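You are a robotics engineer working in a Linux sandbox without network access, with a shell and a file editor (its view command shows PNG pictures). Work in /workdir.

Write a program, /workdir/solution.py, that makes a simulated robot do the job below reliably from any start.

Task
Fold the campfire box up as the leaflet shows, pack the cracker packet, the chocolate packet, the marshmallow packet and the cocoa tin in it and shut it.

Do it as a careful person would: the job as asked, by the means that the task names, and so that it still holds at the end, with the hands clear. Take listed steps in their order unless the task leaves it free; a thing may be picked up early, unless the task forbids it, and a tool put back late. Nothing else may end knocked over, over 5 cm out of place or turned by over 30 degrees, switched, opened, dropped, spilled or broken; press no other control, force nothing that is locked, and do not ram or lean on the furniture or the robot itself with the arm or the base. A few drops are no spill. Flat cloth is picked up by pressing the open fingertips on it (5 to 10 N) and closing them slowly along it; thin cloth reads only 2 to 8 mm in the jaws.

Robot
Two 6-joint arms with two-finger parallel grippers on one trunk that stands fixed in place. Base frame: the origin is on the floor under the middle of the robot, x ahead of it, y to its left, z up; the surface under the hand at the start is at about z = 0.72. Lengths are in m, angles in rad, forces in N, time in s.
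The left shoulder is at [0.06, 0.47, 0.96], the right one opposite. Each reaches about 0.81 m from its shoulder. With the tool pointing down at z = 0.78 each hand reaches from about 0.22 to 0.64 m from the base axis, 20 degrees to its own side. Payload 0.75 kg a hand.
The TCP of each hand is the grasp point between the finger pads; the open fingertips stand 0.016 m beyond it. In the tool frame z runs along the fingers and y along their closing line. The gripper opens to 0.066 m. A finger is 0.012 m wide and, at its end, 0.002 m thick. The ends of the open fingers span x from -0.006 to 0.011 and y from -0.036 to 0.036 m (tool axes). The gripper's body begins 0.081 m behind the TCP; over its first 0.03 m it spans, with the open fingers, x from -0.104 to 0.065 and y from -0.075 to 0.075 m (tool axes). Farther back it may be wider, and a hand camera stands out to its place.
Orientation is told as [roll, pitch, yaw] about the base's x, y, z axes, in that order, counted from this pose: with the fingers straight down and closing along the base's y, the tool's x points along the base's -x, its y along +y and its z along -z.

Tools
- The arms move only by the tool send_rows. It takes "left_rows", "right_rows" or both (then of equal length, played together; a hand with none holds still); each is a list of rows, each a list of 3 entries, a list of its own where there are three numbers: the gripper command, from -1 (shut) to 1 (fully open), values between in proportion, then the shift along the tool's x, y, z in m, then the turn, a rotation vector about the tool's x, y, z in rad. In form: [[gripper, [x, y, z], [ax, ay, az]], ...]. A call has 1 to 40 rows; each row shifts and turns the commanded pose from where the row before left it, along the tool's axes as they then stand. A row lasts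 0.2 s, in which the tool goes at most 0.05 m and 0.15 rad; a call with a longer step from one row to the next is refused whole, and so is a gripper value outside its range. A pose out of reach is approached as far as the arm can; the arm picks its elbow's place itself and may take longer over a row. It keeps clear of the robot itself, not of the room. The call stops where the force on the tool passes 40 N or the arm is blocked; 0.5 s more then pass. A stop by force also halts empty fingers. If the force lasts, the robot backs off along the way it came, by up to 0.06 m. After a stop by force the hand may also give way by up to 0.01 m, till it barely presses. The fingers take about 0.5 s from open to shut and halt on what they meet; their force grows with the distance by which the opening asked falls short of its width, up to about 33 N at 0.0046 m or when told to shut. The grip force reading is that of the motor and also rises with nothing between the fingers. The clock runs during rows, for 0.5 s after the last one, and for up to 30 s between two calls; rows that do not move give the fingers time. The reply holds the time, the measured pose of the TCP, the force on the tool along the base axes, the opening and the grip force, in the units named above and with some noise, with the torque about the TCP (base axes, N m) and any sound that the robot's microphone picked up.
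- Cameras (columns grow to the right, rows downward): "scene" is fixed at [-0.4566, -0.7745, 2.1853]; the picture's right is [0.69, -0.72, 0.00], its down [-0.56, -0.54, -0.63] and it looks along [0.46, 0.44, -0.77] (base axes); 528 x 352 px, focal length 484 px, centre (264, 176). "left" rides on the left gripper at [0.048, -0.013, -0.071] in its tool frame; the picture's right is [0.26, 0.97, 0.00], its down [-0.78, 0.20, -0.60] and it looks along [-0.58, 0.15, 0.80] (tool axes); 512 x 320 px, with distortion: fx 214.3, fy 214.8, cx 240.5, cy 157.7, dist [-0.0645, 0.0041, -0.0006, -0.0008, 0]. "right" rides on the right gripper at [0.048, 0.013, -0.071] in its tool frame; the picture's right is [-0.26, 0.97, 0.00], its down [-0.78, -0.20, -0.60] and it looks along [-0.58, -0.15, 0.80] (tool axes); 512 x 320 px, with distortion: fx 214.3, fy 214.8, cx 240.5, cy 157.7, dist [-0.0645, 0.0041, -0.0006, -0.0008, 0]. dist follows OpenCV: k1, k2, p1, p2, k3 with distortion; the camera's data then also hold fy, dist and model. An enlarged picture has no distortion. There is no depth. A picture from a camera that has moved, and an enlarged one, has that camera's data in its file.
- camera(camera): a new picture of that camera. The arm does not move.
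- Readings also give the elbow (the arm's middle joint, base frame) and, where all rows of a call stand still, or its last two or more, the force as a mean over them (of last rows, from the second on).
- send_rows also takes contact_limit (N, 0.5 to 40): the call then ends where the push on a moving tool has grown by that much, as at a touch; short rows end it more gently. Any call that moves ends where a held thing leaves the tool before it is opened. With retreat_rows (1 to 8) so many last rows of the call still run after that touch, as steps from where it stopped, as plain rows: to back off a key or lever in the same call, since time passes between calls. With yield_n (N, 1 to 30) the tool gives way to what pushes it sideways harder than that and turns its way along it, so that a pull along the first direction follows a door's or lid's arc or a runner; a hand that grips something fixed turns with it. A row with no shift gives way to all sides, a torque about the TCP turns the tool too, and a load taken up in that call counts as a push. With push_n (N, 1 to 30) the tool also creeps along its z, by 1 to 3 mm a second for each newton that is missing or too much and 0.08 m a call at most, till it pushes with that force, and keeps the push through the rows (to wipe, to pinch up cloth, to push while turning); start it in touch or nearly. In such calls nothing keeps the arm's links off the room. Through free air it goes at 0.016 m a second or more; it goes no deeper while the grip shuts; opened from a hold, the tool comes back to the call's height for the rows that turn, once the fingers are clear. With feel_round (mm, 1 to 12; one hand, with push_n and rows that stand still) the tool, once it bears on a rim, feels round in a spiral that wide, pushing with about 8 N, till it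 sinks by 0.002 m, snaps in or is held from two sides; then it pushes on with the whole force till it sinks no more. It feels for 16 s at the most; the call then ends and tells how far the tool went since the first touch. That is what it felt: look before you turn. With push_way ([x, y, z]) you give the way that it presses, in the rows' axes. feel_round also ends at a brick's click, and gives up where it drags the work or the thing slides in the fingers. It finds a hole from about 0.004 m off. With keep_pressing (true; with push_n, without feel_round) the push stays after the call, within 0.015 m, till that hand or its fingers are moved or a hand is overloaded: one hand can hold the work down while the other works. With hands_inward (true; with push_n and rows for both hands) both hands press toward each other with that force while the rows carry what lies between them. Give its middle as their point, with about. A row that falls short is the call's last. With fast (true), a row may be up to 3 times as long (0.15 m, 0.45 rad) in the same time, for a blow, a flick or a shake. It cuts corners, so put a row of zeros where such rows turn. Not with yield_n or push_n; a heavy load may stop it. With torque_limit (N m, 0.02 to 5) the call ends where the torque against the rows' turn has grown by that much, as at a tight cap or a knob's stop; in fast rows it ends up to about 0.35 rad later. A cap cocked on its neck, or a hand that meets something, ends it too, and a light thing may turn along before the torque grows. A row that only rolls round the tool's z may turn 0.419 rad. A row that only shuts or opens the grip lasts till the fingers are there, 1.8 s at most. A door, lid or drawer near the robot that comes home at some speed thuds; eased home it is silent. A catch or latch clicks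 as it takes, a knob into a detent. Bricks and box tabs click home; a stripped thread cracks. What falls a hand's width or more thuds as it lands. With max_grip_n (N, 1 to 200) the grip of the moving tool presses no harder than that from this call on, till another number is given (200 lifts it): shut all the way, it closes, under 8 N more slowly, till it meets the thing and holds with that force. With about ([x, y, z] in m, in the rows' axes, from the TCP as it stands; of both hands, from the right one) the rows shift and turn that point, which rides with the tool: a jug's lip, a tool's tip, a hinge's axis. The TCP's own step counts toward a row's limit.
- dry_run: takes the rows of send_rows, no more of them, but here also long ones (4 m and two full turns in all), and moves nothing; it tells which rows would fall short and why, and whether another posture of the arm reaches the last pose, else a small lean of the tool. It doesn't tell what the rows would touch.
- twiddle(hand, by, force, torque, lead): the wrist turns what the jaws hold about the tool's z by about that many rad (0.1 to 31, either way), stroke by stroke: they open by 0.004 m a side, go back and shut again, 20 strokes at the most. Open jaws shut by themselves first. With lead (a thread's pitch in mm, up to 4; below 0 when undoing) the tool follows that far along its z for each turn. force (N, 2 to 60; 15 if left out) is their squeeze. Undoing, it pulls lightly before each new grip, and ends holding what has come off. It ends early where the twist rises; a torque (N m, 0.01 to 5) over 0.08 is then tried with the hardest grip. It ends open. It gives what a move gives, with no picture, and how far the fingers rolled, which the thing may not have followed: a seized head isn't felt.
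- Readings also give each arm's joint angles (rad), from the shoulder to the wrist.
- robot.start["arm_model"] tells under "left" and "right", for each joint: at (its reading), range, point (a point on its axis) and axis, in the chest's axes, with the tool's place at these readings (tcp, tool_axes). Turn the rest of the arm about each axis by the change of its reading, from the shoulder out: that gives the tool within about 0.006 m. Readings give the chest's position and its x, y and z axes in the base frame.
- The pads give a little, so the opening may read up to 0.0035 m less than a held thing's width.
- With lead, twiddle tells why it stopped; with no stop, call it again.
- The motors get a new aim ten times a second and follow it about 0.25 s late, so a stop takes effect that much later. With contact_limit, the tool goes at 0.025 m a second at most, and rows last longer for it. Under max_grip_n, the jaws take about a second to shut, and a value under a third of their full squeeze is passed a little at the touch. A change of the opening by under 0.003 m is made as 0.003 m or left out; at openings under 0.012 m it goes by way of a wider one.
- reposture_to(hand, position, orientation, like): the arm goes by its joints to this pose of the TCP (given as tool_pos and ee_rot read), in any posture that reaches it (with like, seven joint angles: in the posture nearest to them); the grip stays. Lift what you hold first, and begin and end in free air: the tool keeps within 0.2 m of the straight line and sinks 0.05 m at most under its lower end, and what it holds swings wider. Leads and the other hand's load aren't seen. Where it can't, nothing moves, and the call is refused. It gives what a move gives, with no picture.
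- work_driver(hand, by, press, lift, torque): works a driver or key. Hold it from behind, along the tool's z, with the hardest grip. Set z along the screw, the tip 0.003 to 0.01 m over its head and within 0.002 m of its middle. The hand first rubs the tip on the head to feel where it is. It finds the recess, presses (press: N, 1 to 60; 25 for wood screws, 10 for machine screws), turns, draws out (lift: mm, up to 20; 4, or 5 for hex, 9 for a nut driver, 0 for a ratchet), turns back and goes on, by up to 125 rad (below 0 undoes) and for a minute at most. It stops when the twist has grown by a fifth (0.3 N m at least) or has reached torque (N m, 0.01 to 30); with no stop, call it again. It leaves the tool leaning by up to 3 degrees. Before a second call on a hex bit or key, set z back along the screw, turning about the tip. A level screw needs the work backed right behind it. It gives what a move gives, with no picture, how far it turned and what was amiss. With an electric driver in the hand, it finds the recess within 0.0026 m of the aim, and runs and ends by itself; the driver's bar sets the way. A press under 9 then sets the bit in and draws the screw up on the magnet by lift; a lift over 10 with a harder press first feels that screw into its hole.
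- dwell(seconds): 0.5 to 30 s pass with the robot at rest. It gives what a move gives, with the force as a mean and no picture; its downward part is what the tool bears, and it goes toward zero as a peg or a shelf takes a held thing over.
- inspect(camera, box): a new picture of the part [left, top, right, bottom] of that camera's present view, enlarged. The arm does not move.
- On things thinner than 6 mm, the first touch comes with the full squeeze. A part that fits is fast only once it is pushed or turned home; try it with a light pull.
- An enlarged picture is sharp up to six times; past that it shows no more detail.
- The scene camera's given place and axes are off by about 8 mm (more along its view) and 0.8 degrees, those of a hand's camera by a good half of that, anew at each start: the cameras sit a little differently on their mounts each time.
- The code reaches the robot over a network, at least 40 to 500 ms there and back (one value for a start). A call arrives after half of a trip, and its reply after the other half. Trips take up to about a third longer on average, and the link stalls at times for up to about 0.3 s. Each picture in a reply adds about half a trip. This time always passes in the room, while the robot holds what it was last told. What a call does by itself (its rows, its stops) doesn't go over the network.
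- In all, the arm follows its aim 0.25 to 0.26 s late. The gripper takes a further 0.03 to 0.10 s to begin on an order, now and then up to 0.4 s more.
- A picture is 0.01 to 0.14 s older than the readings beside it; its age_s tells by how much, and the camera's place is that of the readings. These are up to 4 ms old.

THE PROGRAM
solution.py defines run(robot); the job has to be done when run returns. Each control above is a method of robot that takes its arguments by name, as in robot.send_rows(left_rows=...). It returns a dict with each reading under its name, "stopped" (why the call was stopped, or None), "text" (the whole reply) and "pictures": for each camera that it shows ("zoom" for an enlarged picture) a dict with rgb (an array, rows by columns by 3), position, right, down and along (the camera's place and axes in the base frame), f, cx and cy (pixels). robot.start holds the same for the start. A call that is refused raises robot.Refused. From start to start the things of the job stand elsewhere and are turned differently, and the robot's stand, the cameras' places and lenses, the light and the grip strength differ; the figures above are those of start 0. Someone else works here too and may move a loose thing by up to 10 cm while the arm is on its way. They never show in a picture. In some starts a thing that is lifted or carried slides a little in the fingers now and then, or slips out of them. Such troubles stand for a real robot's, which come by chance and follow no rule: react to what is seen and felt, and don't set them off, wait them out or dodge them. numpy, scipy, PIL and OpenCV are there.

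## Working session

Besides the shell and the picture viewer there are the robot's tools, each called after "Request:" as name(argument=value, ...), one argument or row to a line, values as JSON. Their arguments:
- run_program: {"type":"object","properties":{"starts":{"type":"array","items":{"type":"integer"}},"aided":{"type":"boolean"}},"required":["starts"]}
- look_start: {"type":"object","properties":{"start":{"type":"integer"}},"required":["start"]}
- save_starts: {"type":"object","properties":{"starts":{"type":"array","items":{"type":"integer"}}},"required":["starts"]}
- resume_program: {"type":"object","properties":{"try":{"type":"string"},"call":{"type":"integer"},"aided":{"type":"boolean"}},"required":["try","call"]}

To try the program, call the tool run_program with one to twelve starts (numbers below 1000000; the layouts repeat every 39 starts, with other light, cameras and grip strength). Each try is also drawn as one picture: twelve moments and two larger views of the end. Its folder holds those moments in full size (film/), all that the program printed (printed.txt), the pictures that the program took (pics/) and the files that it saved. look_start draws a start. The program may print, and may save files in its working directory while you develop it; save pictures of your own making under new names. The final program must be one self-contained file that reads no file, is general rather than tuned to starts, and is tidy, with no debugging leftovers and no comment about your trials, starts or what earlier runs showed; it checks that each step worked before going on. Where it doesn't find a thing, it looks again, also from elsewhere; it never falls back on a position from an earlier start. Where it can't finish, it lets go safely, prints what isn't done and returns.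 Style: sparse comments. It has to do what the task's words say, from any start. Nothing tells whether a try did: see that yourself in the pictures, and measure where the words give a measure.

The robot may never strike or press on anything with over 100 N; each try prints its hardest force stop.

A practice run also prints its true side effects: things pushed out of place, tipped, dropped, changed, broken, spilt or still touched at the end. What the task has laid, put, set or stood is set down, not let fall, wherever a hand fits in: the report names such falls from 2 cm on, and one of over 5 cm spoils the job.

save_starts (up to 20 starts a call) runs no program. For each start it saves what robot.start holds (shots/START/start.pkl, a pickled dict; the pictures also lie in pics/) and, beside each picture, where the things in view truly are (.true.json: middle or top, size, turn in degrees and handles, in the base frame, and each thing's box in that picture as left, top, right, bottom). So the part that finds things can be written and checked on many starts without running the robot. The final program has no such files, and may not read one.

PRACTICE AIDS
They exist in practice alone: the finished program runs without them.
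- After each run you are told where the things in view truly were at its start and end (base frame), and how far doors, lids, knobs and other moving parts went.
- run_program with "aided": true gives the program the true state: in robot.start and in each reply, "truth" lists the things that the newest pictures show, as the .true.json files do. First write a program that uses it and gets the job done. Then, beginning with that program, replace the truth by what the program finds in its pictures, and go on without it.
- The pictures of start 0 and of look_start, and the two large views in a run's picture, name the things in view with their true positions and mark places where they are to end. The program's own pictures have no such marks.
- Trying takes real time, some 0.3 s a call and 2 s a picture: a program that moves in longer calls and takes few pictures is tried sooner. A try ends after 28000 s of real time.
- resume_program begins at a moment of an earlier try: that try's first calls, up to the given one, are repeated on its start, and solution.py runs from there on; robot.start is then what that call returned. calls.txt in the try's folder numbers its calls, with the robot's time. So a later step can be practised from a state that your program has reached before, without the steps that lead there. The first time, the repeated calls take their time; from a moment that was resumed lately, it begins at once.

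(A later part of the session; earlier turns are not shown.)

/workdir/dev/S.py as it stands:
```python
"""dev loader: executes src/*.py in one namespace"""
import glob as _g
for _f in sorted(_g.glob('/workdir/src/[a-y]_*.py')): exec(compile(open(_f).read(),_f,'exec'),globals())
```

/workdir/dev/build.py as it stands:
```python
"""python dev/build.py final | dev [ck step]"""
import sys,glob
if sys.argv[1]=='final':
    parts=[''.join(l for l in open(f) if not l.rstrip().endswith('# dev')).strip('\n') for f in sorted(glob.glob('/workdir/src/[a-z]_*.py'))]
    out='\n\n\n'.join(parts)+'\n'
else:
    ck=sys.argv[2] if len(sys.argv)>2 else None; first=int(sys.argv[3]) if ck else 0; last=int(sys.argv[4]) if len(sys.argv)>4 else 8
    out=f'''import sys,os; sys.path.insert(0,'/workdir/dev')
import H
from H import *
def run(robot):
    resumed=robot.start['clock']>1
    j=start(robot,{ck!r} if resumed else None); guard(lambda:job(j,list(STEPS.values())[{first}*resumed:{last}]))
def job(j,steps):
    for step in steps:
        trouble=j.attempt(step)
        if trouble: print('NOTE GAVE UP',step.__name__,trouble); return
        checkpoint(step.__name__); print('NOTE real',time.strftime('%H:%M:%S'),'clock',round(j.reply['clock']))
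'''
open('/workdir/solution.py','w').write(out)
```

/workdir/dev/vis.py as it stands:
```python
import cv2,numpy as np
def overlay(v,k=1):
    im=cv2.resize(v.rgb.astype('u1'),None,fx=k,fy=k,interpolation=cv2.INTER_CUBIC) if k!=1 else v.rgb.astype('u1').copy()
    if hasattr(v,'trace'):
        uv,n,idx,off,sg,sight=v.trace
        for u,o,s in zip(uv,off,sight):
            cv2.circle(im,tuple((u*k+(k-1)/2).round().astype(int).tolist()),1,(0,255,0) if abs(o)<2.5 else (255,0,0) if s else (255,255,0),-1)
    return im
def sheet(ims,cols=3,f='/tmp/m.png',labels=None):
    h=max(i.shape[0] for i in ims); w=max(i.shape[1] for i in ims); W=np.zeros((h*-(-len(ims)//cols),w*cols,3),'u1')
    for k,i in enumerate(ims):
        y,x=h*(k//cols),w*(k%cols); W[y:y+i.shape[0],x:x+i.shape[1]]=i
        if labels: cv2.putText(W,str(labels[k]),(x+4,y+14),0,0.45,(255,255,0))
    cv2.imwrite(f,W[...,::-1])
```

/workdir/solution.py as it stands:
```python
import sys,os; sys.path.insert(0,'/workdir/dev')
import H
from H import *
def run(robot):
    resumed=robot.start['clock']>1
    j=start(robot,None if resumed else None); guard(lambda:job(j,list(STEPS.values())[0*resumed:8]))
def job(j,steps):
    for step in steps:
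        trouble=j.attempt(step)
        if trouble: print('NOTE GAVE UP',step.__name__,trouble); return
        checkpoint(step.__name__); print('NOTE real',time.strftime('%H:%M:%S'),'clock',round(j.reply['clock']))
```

```bash
cd /workdir; cat src/h_lever.py src/i_scout.py src/k_pack.py
```

```text
def tilted(toward, degrees, x):
    """Tool axes with the fingers pointing down and by so much toward a level direction."""
    c, s = cs(degrees)
    return frame(toward * s - UP * c, x)


def roomiest(options, hindrance=lambda choice: 0, worst=np.inf):
    """Of (cost, arm, poses, choice) options, the choice that leaves its arm room at the least cost and hindrance."""
    best = -worst, None
    for cost, arm, poses, choice in sorted(options, key=lambda option: option[0]):
        if 0.12 - cost <= best[0]:
            break
        room = min(arm.room(poses), 0.12)
        if room > 0 and room - cost > best[0]:
            best = max(best, (room - cost - hindrance(choice), choice), key=lambda m: m[0])
    if best[1] is None:
        raise Failed('no pose within reach')
    return best[1]


class Stance:
    """A hand's poses in a plane across a crease: u (mm) toward the flat panel's free edge, z up from the table.

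    The heel is the finger on the crease's inner side, the toe the outer one; roll (degrees) lifts the toe."""

    def __init__(self, rig, arm, crease, along, lean, flip):
        self.rig, self.arm, self.lean, self.flip = rig, arm, lean, flip
        _, _, at, self.way = PANELS[crease]
        self.at = at * [1000, 1000, 0] + np.abs(self.way[[1, 0, 2]]) * along
        self.load = 0

    def frame(self):
        out = self.rig.world.way(*self.way)
        return self.rig.world.point(*self.at), out, np.cross(out, UP)

    def pose(self, u, z, roll, opening, finger=-1, grip=None, push=(0, 0)):
        origin, out, axis = self.frame()
        turn = rv(axis * rad(roll))
        z += 1 + 5 * abs(cs(self.lean)[1]) * cs(roll)[0]
        tip = origin + (out * u + UP * z - finger * turn @ out * opening / 2) / 1000
        return (tip, turn @ tilted(axis, self.lean, axis * self.flip), jaws(opening if grip is None else grip),
                out * push[0] + UP * (push[1] - self.load))

    def finger(self, which=-1):
        """Where the heel (-1) or the toe (1) is now, as u, z and roll."""
        origin, out, _ = self.frame()
        p, R = self.arm.pose()
        across = R[:, 1] * np.sign(R[:, 1] @ out)
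        tip = (p - origin) * 1000 + which * across * self.arm.opening / 2
        roll = np.degrees(np.arctan2(across[2], across @ out))
        return tip @ out, tip[2] - 1 - 5 * abs(R[2, 0]), roll

    def go(self, *points, press=None, step=0.006, **options):
        self.rig.go({self.arm: points}, step, 0.06, **options)
        if press:
            self.load = float(np.clip(self.load + 0.4 * (press - self.arm.force[2]), 0.6 * press, 1.35 * press))


class Lever(Stance):
    """Folds a panel with one hand: the heel pins the parent panel while the toe takes the free edge up and over."""

    def plan(self, width, rest, top):
        self.width, self.rest, self.top, self.reached = width, rest, top, 0
        self.heel = max(width * cs(rest)[0] + 1.5 * cs(rest)[1] - 62.5, -width - 4)
        self.press = 23 if rest < 5 else 21 if rest > 60 else 18
        self.most = min(top, 34) if rest < 5 else min(top, 38, np.degrees(np.arcsin(min(1, 0.64 * width / -self.heel))))

    def outline(self):
        return [self.pose(self.heel, z, roll, opening) for z, roll, opening in
                ((55, 0, 66), (3, -3, 66), (3, self.most / 2, 58), (3, self.most, 20), (3, self.most, 66))]

    def seat(self):
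        flat = self.rest < 5
        self.roll = -3.5 if flat else 0
        self.go(self.pose(self.heel, 9, self.roll, 66))
        self.aim = 2 * self.heel - self.finger()[0]
        self.go(self.pose(self.aim, 3, self.roll, 66))
        self.load = self.press
        for _ in range(5):
            self.go(self.pose(self.aim, 3, self.roll, 66), press=self.press)
            short = -2.5 - self.finger()[2]
            if abs(self.arm.force[2] - self.press) < 5 and (short < 0.15 or not flat):
                break
            self.roll += np.clip(short, 0, 0.8) * flat

    def move(self, roll, opening, inward=0):
        before, was = self.roll, self.arm.opening
        self.roll = roll
        self.go(*[self.pose(self.aim, 3, before + (roll - before) * t, was + (opening - was) * t, grip=33 * (self.arm.grip + 1),
                            push=(-inward, 0)) for t in (0.5, 1)], press=self.press)

    def prise(self, squeeze):
        """The edge sticks on the toe's pad and is carried up by the roll, till it is steep enough to slide."""
        flat = self.rest < 5
        for _ in range(4):
            opening = self.arm.opening
            self.move(self.roll, opening - 4 * (self.arm.squeeze < 6))
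            self.rig.grip(self.arm, opening - 7.5, squeeze)
            if self.arm.opening > opening - 4.5 and self.arm.squeeze > squeeze - 2:
                break
        for roll in np.unique(np.minimum((10, 19, 27, 38), self.most)):
            opening = self.arm.opening
            self.move(roll, opening - 1, 5 * flat)
            slant = np.degrees(np.arcsin(cs(self.rest)[1] - self.heel * cs(roll)[1] / self.width))
            self.reached = roll + slant
            if slant > 33:
                return True
            self.rig.grip(self.arm, max(12, self.arm.opening - 7), squeeze if roll < 19 else min(squeeze, 11))
            if flat and self.arm.opening < opening - 7.5:
                break

    def push(self):
        """The edge slides along the pad, and the closing toe lays the panel over."""
        start = max(self.rest, self.reached)
        for angle in np.linspace(start, self.top, max(0, int((self.top - start) / 11 + 2)))[1:]:
            h, roll = -self.finger()[0], np.clip(angle - 58, min(self.roll, 20), self.most)
            c, s = cs(angle - roll)
            edge, tip = self.width * c + 1.5 * s + h * cs(roll)[0], (h * cs(angle)[1] + 1.5 * cs(angle)[0] + 1.5) / s
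            opening = np.clip(edge if c > 0.05 else min(edge, tip), max(12, self.arm.opening - 11), 66)
            self.move(roll, opening)
            self.rig.grip(self.arm, opening, 14)
            self.reached = angle
            if opening < 12.5 or self.arm.opening > opening + 1 and angle > 120:
                break

    def flatten(self, torque):
        """The toe alone bears down on the panel."""
        for self.roll in (30, 22, 16, 14):
            u, z, _ = self.finger(1)
            self.go(self.pose(u - 2, z - 3, self.roll, self.arm.opening, 1, 33 * (self.arm.grip + 1), (-2, 0)),
                    press=np.clip(1000 * torque / -u, 19, 25))

    def work(self, torque, squeeze):
        """Card springs back, so the panel is laid far over and held till its crease takes a set; gives the likely rest."""
        self.seat()
        if self.rest >= 33 or self.prise(squeeze if self.rest < 5 else 9):
            self.push()
            if self.finger(1)[0] < -0.3 * self.width:
                if torque:
                    self.flatten(torque)
                self.rig.take(self.rig.robot.dwell(seconds=20))
                self.reached = 163
        self.let_go()
        return max(self.rest, 0.6 * (self.reached - 12))

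    def let_go(self):
        """A tip that is lifted at a slant can take the card with it, so the hand rolls back first."""
        heel, opening, self.load = self.finger()[0], self.arm.opening, 9
        self.go(*[self.pose(heel, 3, self.roll, d) for d in np.linspace(opening, 66, int((66 - opening) / 5) + 2)],
                *[self.pose(heel, 3, roll, 66) for roll in np.linspace(self.roll, min(self.roll, 14), 4)[1:]], step=0.01)
        heel, self.load, self.roll = self.finger()[0], 0, min(self.roll, 14)
        self.go(self.pose(heel, 3, self.roll, 66), self.pose(heel + 4, 25, self.roll, 66), step=0.01)
class Scout(Rig):
    def survey(self):
        world = self.world
        self.out = set(self.arms.values())
        self.locate('box')
        self.lidward = 1 if world.way(0, 1)[1] > 0 else -1
        self.lid_arm, self.front_arm = [self.arms[hand] for hand in HANDS[::self.lidward]]
        for arm in self.arms.values():
            self.calibrate(arm)
            self.travel(*self.lookouts(np.array([0.4, 0.45 * arm.side]))[0], clear=0.15)
            view = self.look(arm)
            for name in ITEMS:
                world.find(view, name)
            self.park(arm)
        world.see(self.overview(world.point(0, 75), 0.33))
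        self.locate('leaflet', *[name for name in ITEMS if not world[name].any()])

    def calibrate(self, arm):
        """Views of the blank from several attitudes tell the errors of the arm and its camera."""
        good = 0
        for yaw, lean, height in ((0, 15, 0.15), (70, 0, 0.11), (-60, 25, 0.11), (0, 0, 0.08), (35, 30, 0.09)):
            options = []
            for y in range(0, 200, 40):
                spot = self.world.point(0, 140 + y if arm is self.lid_arm else -y) + UP * height
                spot[0] = np.clip(spot[0], 0.33, 0.43)
                out = unit((spot - arm.kin.S) * [1, 1, 0])
                for more in (0, 12, -12):
                    pose = spot, tilted(out, lean + more, rz(rad(yaw)) @ -out), 1
                    options.append((y / 4000 + abs(more) / 500, arm, [pose], pose))
            self.travel(arm, *roomiest(options), clear=0.07)
            view = self.look(arm)
            good += view is not None and self.world.see(view)
        if good < 3:
            raise Failed(f'the {arm.name} camera does not make out the blank')

    def lookouts(self, place):
        """Arms and poses for a view from above, those that show this place best first."""
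        options = [(arm, np.array([x, y * arm.side, 1.0]), R, 1) for arm in self.arms.values()
                   for x, y, R in ((0.24, 0.4, DOWN_AXES), (0.38, 0.44, DOWN_AXES), (0.54, 0.38, DOWN_AXES),
                                   (0.25, 0.18, ry(0.15) @ DOWN_AXES), (0.44, 0.2, DOWN_AXES))]
        return sorted(options, key=lambda o: np.linalg.norm(o[1][:2] + (0.12, 0) - place[:2]))

    def locate(self, *things):
        """Looks with the scene camera, and for what that doesn't show with the hands' cameras."""
        world = self.world
        self.park_all()
        view = self.overview(np.array([0.4, 0, TABLE]), 0.45 if things == ('box',) else 0.6)
        missing = [thing for thing in things if not world.find(view, thing)]
        if things == ('box',) and not missing:
            world.see(self.overview(world.point(0, 75), 0.33))
        last = missing[-1] in world.at and world[missing[-1]].any() if missing else False
        for arm, *pose in self.lookouts(world[missing[-1]] if last else np.array([0.5, 0.0])):
            if not missing:
                return
            self.alone(arm)
            self.travel(arm, *pose, clear=0.27)
            view = self.look(arm)
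            missing = [thing for thing in missing if view is None or not world.find(view, thing)]
        if set(missing) - {'leaflet'}:
            raise Failed('cannot find the ' + ', '.join(missing))

    def sighted(self, arm, crease=None, angles=(None,), drift=0.003):
        """Looks for the box with the hand's camera, then the scene's; False if it is not where the hand was sent for."""
        world, expected, creases = self.world, self.world['box'], [crease] * (crease is not None)
        for look in (lambda: self.look(arm), lambda: self.overview(world.point(0, 75), 0.36))[arm is None:]:
            view = look()
            for spread, least in ((drift, 0.88), (0.02, 0.85), (0.04, 0.8)):
                if world.choose(view, 'box', [partial(world.suppose, creases, [a], 6, spread) for a in angles], least):
                    return (np.abs(world['box'] - expected) < (0.015, 0.015, 0.08)).all()
        self.locate('box')
        return False

    def confirm(self, arm):
        if not self.sighted(arm):
            raise Failed('the box has moved')

    def overlook(self, end):
        """A view along the box from above its front (-1) or its back (1)."""
        arm, way = (self.lid_arm, self.front_arm)[end < 0], self.world.way(0, -end)
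        poses = [(lean, (self.world.point(0, end * (125 - 2 * lean), 170), tilted(way, lean, -way), -1)) for lean in (0, -10, 10, 20)]
        self.alone(arm)
        self.travel(arm, *roomiest([(abs(lean) / 500, arm, [pose], pose) for lean, pose in poses]), clear=0.12)
        return self.look(arm)

    def vacant(self, view, panel, **angles):
        """Whether the table shows where the panel would hide it if the creases stood at these angles."""
        world, camera = self.world, self.world.camera(view)
        folds = [rad(angles.get(kind_of(crease), world.angle(crease))) for crease in CREASES]
        solid, p, R = dict(zip(PANELS, pose_panels(world['box'], folds)))[panel]
        points = np.vstack([solid.points * k + solid.points.mean(0) * (1 - k) for k in (0.9, 0.7, 0.4)]) @ R.T + p
        rgb = sample(view.rgb, view.project(points, camera))[~covered(world.solids('box'), camera[0], points - camera[0])]
        print('NOTE vacant', panel, looks_like('table', rgb).sum(), looks_like('box', rgb).sum())  # dev
        return looks_like('table', rgb).sum() >= looks_like('box', rgb).sum()

    def obstacles(self, *but, **angles):
        """Points on all that stands up from the table."""
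        world = self.world
        folds = [rad(angles.get(crease, world.angle(crease))) for crease in CREASES]
        solids = [*zip(PANELS, pose_panels(world['box'], folds)), *[(name, *world.solids(name)) for name in ITEMS]]
        points = np.vstack([edge_points([solid for name, solid in solids if name not in but]), world.leaflet])
        return points[points[:, 2] > TABLE + 0.012]
# Each item's x and y in the box (mm), clear of where the wings come down, and the x at which it has most room to go in.
SLOTS = {'cracker packet': (-24.5, 35, -24.5), 'cocoa tin': (54, 36, 59),
         'chocolate packet': (30.5, -26, 30.5), 'marshmallow packet': (-46.5, -31, -52)}
SQUEEZE = 5


def placed(hold, place, height=0.0):
    return raised(carried(hold, np.zeros(3), place), height)


def holds(item, opening, square):
    """Costs and tool poses on an item at the origin; square ones fit into the box with it."""
    free, x = not square, np.array([1.0, 0, 0])
    offsets = (0, 0.25 * item.length, -0.25 * item.length)[:3 if free and item.length > 0.08 else 1]
    for yaw, lean, roll, skew, along in product(
            range(0, 360, 30 if item.round else 90), range(-40, 41, 10) if free else (0, 7, -7, 14, -14, 21, -21),
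            (0, 7, -7, 14, -14, 20, -20) if free and not item.round else (0,), (0, 15, -15) if free and not item.round else (0,), offsets):
        endwise = yaw % 180 > 0 and not item.round
        if endwise and (square or skew or item.length > 0.06):
            continue
        R = rz(rad(yaw + skew)) @ rv(x * rad(roll)) @ tilted(x, lean, -x)
        depth = min(0.011 + abs(cs(roll)[1]) * 0.02, item.height - 0.004 - abs(cs(roll)[1]) * opening / 2000 - abs(cs(lean)[1]) * 0.006)
        if depth > abs(cs(roll)[1]) * item.width / 2 + 0.003 and abs(roll) / 20 + abs(skew) / 30 < 1.25:
            tip = np.array([along, 0, TABLE + item.height - depth]) + R[:, 2] * [1, 1, 0] * 0.004
            cost = 0.001 * abs(lean) + 0.005 * abs(roll) + 0.003 * abs(skew) + 2 * abs(along) + 0.12 * endwise
            yield cost, rad(yaw), (tip, R, jaws(opening))


class Packer(Folder):
    def __init__(self, robot):
        super().__init__(robot)
        self.stock = {}

    def plan_move(self, name, goals, lift, square):
        """The arm, the hold and the goal that suit each other best."""
        item, start, options = ITEMS[name], self.world[name], []
        floor = self.world.level[name]
        opening = min(66, 1000 * item.width + (8 if self.in_box(name) else 20))
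        avoid = self.obstacles(name)
        for cost, yaw, hold in holds(item, opening, square):
            pick = placed(hold, start, floor)
            for arm in self.arms.values():
                if np.linalg.norm(pick[0] - HAND * pick[1][:, 2] - arm.kin.S) > 0.6:
                    continue
                for rank, goal in enumerate(goals):
                    turn = wrap(2 * (goal[2] - start[2] - yaw)) / 2
                    for turn in (turn, turn - np.pi * np.sign(turn)):
                        end = np.r_[goal[:2], start[2] + turn]
                        options.append((cost + 0.005 * abs(turn) + 0.003 * rank, arm, carry(hold, start, end, lift), (arm, hold, end)))

        def hindrance(choice):
            path = list(carry(choice[1], start, choice[2], lift))
            return crowding(path[2 * self.in_box(name):3 if square else 6], avoid)

        return roomiest(options, hindrance, 0.5)

    def in_box(self, name):
        return self.world.angle('front') > 45 and np.abs(self.off_slot(name, (0, 0))[:2]).max() < 0.085

    def off_slot(self, name, slot):
        box, place = self.world['box'], self.world[name]
        turn = wrap(2 * (place[2] - box[2])) / 2 * (not ITEMS[name].round)
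        return np.r_[(np.r_[place[:2], TABLE] - self.world.point(*slot[:2])) @ rz(box[2])[:, :2], turn]

    def refit(self, view, name, drift):
        spread = np.multiply((1, 1, 12 * (not ITEMS[name].round)), drift)
        return self.world.choose(view, name, [lambda: self.world.blur(name, spread)], 0.6)

    def pick(self, name, goals, lift, square):
        world, width = self.world, 1000 * ITEMS[name].width
        for _ in range(5):
            arm, hold, _ = self.plan_move(name, goals, lift, square)
            over = lambda by: raised(placed(hold, world[name], world.level[name]), by)
            self.alone(arm)
            self.travel(arm, *over(0.065), clear=lift + 0.005)
            view = self.look(arm)
            if not (self.in_box(name) and self.refit(view, name, 0.004) or world.find(view, name)):
                self.locate(name)
                continue
            chosen, hold, goal = self.plan_move(name, goals, lift, square)
            here, there = arm.pose(), over(0.065)
            if chosen is not arm or np.linalg.norm(there[0] - here[0]) > 0.02:
                continue
            if np.linalg.norm(rotvec(here[1].T @ there[1])) > 0.3:
                self.travel(arm, *there, clear=lift + 0.005)
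            self.go({arm: [over(0.055), over(0.03)]}, 0.012, max_grip_n=200)
            if not self.refit(self.look(arm), name, 0.003):
                continue
            with suppress(Stopped):
                self.trace({arm: [over(by) for by in (0.025, 0.017, 0.009, 0)]})
                self.grip(arm, 0, SQUEEZE)
                if width - 5 < arm.opening < min(width + 9, 64):
                    return arm, (*hold[:2], -1), goal
            self.release(arm)
        raise Failed(f'cannot take the {name}')

    def release(self, arm):
        with suppress(Slipped):
            self.grip(arm, arm.opening + 5.5)
        p, R = arm.pose()
        self.trace({arm: [(p + UP * by, R, None) for by in (0.01, 0.025, 0.06)]})

    def move(self, name, goals, slot=None):
        """Carries an item to one of the goals, or to its slot in the box, and sets it down."""
        world = self.world
        lift = 0.068 if world.angle(SIDES[0]) > 45 else 0.04
        arm, hold, goal = self.pick(name, goals, lift, bool(slot))
        start, box, floor = world[name], world['box'], world.level[name]
        try:
            self.go({arm: [placed(hold, start, lift)]}, 0.012)
            self.go({arm: [placed(hold, place, lift) for place in np.linspace(start, goal, 7)]}, 0.03)
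            if not slot:
                way, floor = [(goal, 0.01)], 0
            elif self.box_below(arm, ITEMS[name].solid.points * 1.1 @ rz(goal[2]).T + np.r_[goal[:2], TABLE + lift]):
                floor = CARD
                entry, goal = (np.r_[world.point(x, slot[1])[:2], goal[2] + world['box'][2] - box[2]] for x in slot[::-2])
                way = [(entry, height) for height in (0.063, 0.052, 0.038, 0.02, 0.006)] + [(goal, 0.003)]
            else:
                self.go({arm: [placed(hold, place, lift) for place in np.linspace(goal, start, 7)]}, 0.03)
                way, goal = [(start, 0.02), (start, 0.008)], start
            self.trace({arm: [placed(hold, place, floor + height) for place, height in way + [(goal, 0)]]}, 0.005, False)
            world.guess(name, goal, [0.002, 0.002, 0.03 * (not ITEMS[name].round)])
            world.level[name] = floor
        except Failed as trouble:
            while not isinstance(trouble, Slipped) and arm.force[2] < 9 and arm.pose(arm.aim)[0][2] > hold[0][2] + 0.002:
                self.go({arm: [(arm.pose(arm.aim)[0] - UP * 0.005,)]})
            world.guess(name, np.r_[arm.pose()[0][:2], goal[2]], 0.02)
        self.release(arm)
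        self.stock.pop(name, None)
        if self.in_box(name):
            self.box_below(arm)
        view = self.look(arm)
        if name not in self.take_stock(view) and not world.find(view, name):
            self.locate(name)

    def take_stock(self, view):
        """Notes how far off their slots the items lie that show in the box, and gives their names."""
        seen = [name for name in SLOTS if self.in_box(name) and self.refit(view, name, 0.003)]
        self.stock.update({name: self.off_slot(name, SLOTS[name]) for name in seen})
        return seen

    def box_below(self, arm, *held):
        view = self.look(arm)
        view.mask(held, self.world.camera(view))
        return self.world.follow(view, 0.003) or self.world.follow(self.overview(self.world.point(0, 75), 0.3), 0.003)

    def clear_away(self, name, keep_off):
        """Moves an item to a free part of the table that the arms reach well, unless it lies in such a part."""
        world, item = self.world, ITEMS[name]
        others = cKDTree(self.obstacles(name)[:, :2])
        outline = lambda place: item.solid.points[::3, :2] @ rz(place[2])[:2, :2].T + place[:2]
        room = lambda place: min((tree.query(outline(place))[0] - margin).min() for tree, margin in keep_off)
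        start, options = world[name], []
        if room(start) >= 0:
            return
        for x, y, yaw in product(np.arange(0.3, 0.57, 0.02), np.arange(0.4, 0.54, 0.015) * np.sign(start[1]), (0, 0.7, -0.7)):
            place = np.array([x, y, yaw])
            points = outline(place)
            if ((points > world.table[0] + 0.025) & (points < world.table[1] - 0.025)).all():
                spare = min(room(place), others.query(points)[0].min() - 0.04, 0)
                options.append((np.hypot(x - 0.42, abs(y) - 0.45) + 0.02 * abs(yaw) - 20 * spare, place))
        options.sort(key=lambda option: option[0])
        self.move(name, [next(place for _, place in options if place[2] == yaw) for yaw in (0, 0.7, -0.7)])

    def packed(self, name, slack=1):
        off = self.stock.get(name, self.off_slot(name, SLOTS[name]))
        return (np.abs(off) < np.multiply((0.004, 0.007, 0.07), slack)).all()

    def pack(self, name, station):
        world, slot, slack = self.world, SLOTS[name], 1.6 if name in self.stock else 1
        for attempt in range(7):
            if self.packed(name, slack + 0.15 * attempt):
                return
            if attempt and not self.in_box(name):
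                self.sighted(None)
                self.shift(station, 2)
            goal = np.r_[world.point(*slot[:2])[:2], world['box'][2]]
            try:
                self.plan_move(name, [goal], 0.068, True)
            except Failed:
                self.clear_away(name, [(cKDTree([world[name][:2]]), 0.07)])
            self.move(name, [goal], slot)
        raise Failed(f'cannot pack the {name}')


def carry(hold, start, goal, lift):
    for t, height in ((0, 0), (0, lift), (0.33, lift), (0.67, lift), (1, lift), (1, 0)):
        yield placed(hold, start + t * (goal - start), height)
```

```bash
cd /workdir; cat dev/H.py
```

```text
"""dev harness: loads src, logs every move and every view to out.txt"""
import sys,os,pickle,inspect,time,re
HIDE=None
sys.path.insert(0,'/workdir/dev')
import S
from S import *
from vis import overlay
J=None
def truth(): return {t['name'].replace('campfire ',''):t for t in J.reply.get('truth',[])}
def angles():
    return ' '.join(sorted(f"{''.join(w[0] for w in t['name'].split()[2:])}={t['now']:.0f}" for t in J.reply.get('truth',[]) if abs(t.get('now',0))>0.5 and not (HIDE and re.search(HIDE,t['name']))))
def boxtxt():
    b=truth().get('box')
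    if not b: return ''
    w=J.world['box']; e=rz(-w[2])[:2,:2]@(np.array(b['centre'][:2])-w[:2])*1000
    return 'b[%.0f %.0f %.0f%s]'%(*e,np.degrees(wrap(rad(b['yaw'])-w[2])),' t%.0f'%b['tilt'] if b['tilt'] else '')
def caller():
    fr=[f for f in inspect.stack(0)[2:] if f.function not in('go','_go','<listcomp>','<lambda>')]
    st=next((f.frame.f_locals[k] for f in fr for k in ('self','s') if isinstance(f.frame.f_locals.get(k),Stance)),None)
    return fr[0].function+(':'+fr[1].function if fr[0].function in('travel','see','measure') else ''),st
N=[0]; TR={}
def notes(): return [l[:110] for l in J.reply['text'].split('\n') if not l.startswith(('left_','right_','left joints','right joints','chest','clock','stops so'))]
def short(c): return c if isinstance(c,str) else ('l' if c[1]<0 else 'r')+''.join(w[0] for w in c[0].split())
def install(job):
    global J
    J=job; sys.stdout=open('out.txt','w',buffering=1); os.makedirs('ov',exist_ok=True)
    go0,see0,match0=Rig.go,World.choose,World.match
    def _go(self,moves,*a,**k):
        err=None
        try: go0(self,moves,*a,**k)
        except Failed as e: err=e
        name,st=caller(); o='#%d %.0f %s'%(N[0],self.reply['clock'],name); B=rz(self.world['box'][2])
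        f=lambda v,d=0:' '.join('%.*f'%(d,x) for x in v)
        for arm in moves:
            if st and st.arm is arm:
                _,out,ax=st.frame(); T=(arm.torque-np.cross(TIP*arm.pose()[1][:,2],arm.force))@ax
                o+=' %s A[%s] B[%s] o%.1f S%.0f F[%.0f %.0f %.0f] T%.2f'%(arm.name[0],f(st.finger(),1),f(st.finger(1)[:2],1),arm.opening,self.reply[arm.name+'_finger_force'],arm.force@out,arm.force@ax,arm.force[2],T)
            else:
                p=arm.pose()[0]; o+=' %s[%s] e[%s] F[%s] o%.0f'%(arm.name[0],f((p-self.world.point(0,0))@B*1000),f((p-arm.pose(arm.aim)[0])@B*1000,1),f(arm.force@B),arm.opening)
        note=[l[:110] for l in self.reply['text'].split('\n') if not l.startswith(('left_','right_','left joints','right joints','chest','clock','stops so'))]
        print(o,angles(),boxtxt(),'ERR %s'%err if err else '',note or '')
        if err: raise err
    def _match(self,view,thing):
        r=match0(self,view,thing); k=r[2]*r[3]**2
        if k>=getattr(view,'bestk',-1): view.bestk=k; view.best=(r[2],r[3]); cv2.imwrite('ov/%03d_%s.png'%(view.no,thing.split()[0]),overlay(view)[...,::-1])
        return r
    def report(view,ok,extra=''):
        w=J.world; print('  VIEW %d %s %s n%d %.2f'%(view.no,view.hand or 'scene','ok' if ok else 'BAD',*getattr(view,'best',(0,0))),extra,'|',angles(),boxtxt())
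    def _see(self,view,thing='box',*a,**k):
        view.bestk=-1; ok=see0(self,view,thing,*a,**k); t=truth().get(thing)
        if not ok and not os.path.exists('ov/%03d.pkl'%view.no):
            import copy; v=copy.copy(view); v.rgb=v.rgb.round().astype('u1'); pickle.dump((v,self,thing,TR),open('ov/%03d.pkl'%view.no,'wb'))
        report(view,ok,' '.join('%s=%.0f'%(short(c),self.angle(c)) for c in CREASES if abs(self.angle(c))>1.5) if thing=='box' else thing+(' err[%.0f %.0f %.0f]'%(*(self[thing][:2]-t['centre'][:2])*1000,np.degrees(wrap(2*(self[thing][2]-rad(t['yaw'])))/2)) if t else '')); return ok
    grip0=Rig.grip
    def _grip(self,arm,*a,**k):
        err=None
        try: grip0(self,arm,*a,**k)
        except Failed as e: err=e
        name,st=caller()
        print('#%d grip'%N[0],('A[%.1f %.1f] B[%.1f %.1f] '%(*st.finger()[:2],*st.finger(1)[:2]) if st else '')+'o%.1f S%.0f Fz%.0f'%(arm.opening,self.reply[arm.name+'_finger_force'],arm.force[2]),angles(),boxtxt(),'ERR %s'%err if err else '',notes() or '')
        if err: raise err
    Rig.grip=_grip
    init0=View.__init__
    def _init(self,*a,**k): init0(self,*a,**k); self.no=N[0]
    Rig.go,World.choose,World.match,View.__init__=_go,_see,_match,_init
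class Counted:
    def __init__(s,robot): s.r=robot; s.start=robot.start; s.Refused=robot.Refused
    def __getattr__(s,n):
        f=getattr(s.r,n)
        def g(**k):
            N[0]+=1; r=f(**k); TR.update({t['name']:t for t in r.get('truth',[])}); return r
        return g
def checkpoint(name):
    d={k:v for k,v in J.__dict__.items() if k not in('robot','reply')}
    pickle.dump((N[0],d),open('ck_%s.pkl'%name,'wb')); print('CHECKPOINT',name,N[0])
def start(robot,ck=None):
    job=Job.__new__(Job)
    if ck:
        N[0],d=pickle.load(open('/workdir/runs/'+ck,'rb')); job.__dict__.update(d); job.robot=Counted(robot); job.reply=robot.start; job.__dict__.setdefault('out',set())
    else: job.__init__(Counted(robot))
    install(job); return job
def guard(f):
    import traceback
    try: f()
    except Exception: traceback.print_exc(file=sys.stdout)
```

```bash
cd /workdir; cp -r src /tmp/src_bak_80; python dev/build.py dev; nproc; df -h /workdir | tail -1
```

```text
2
/dev/vda        252G  2.8G   79G   4% /
```

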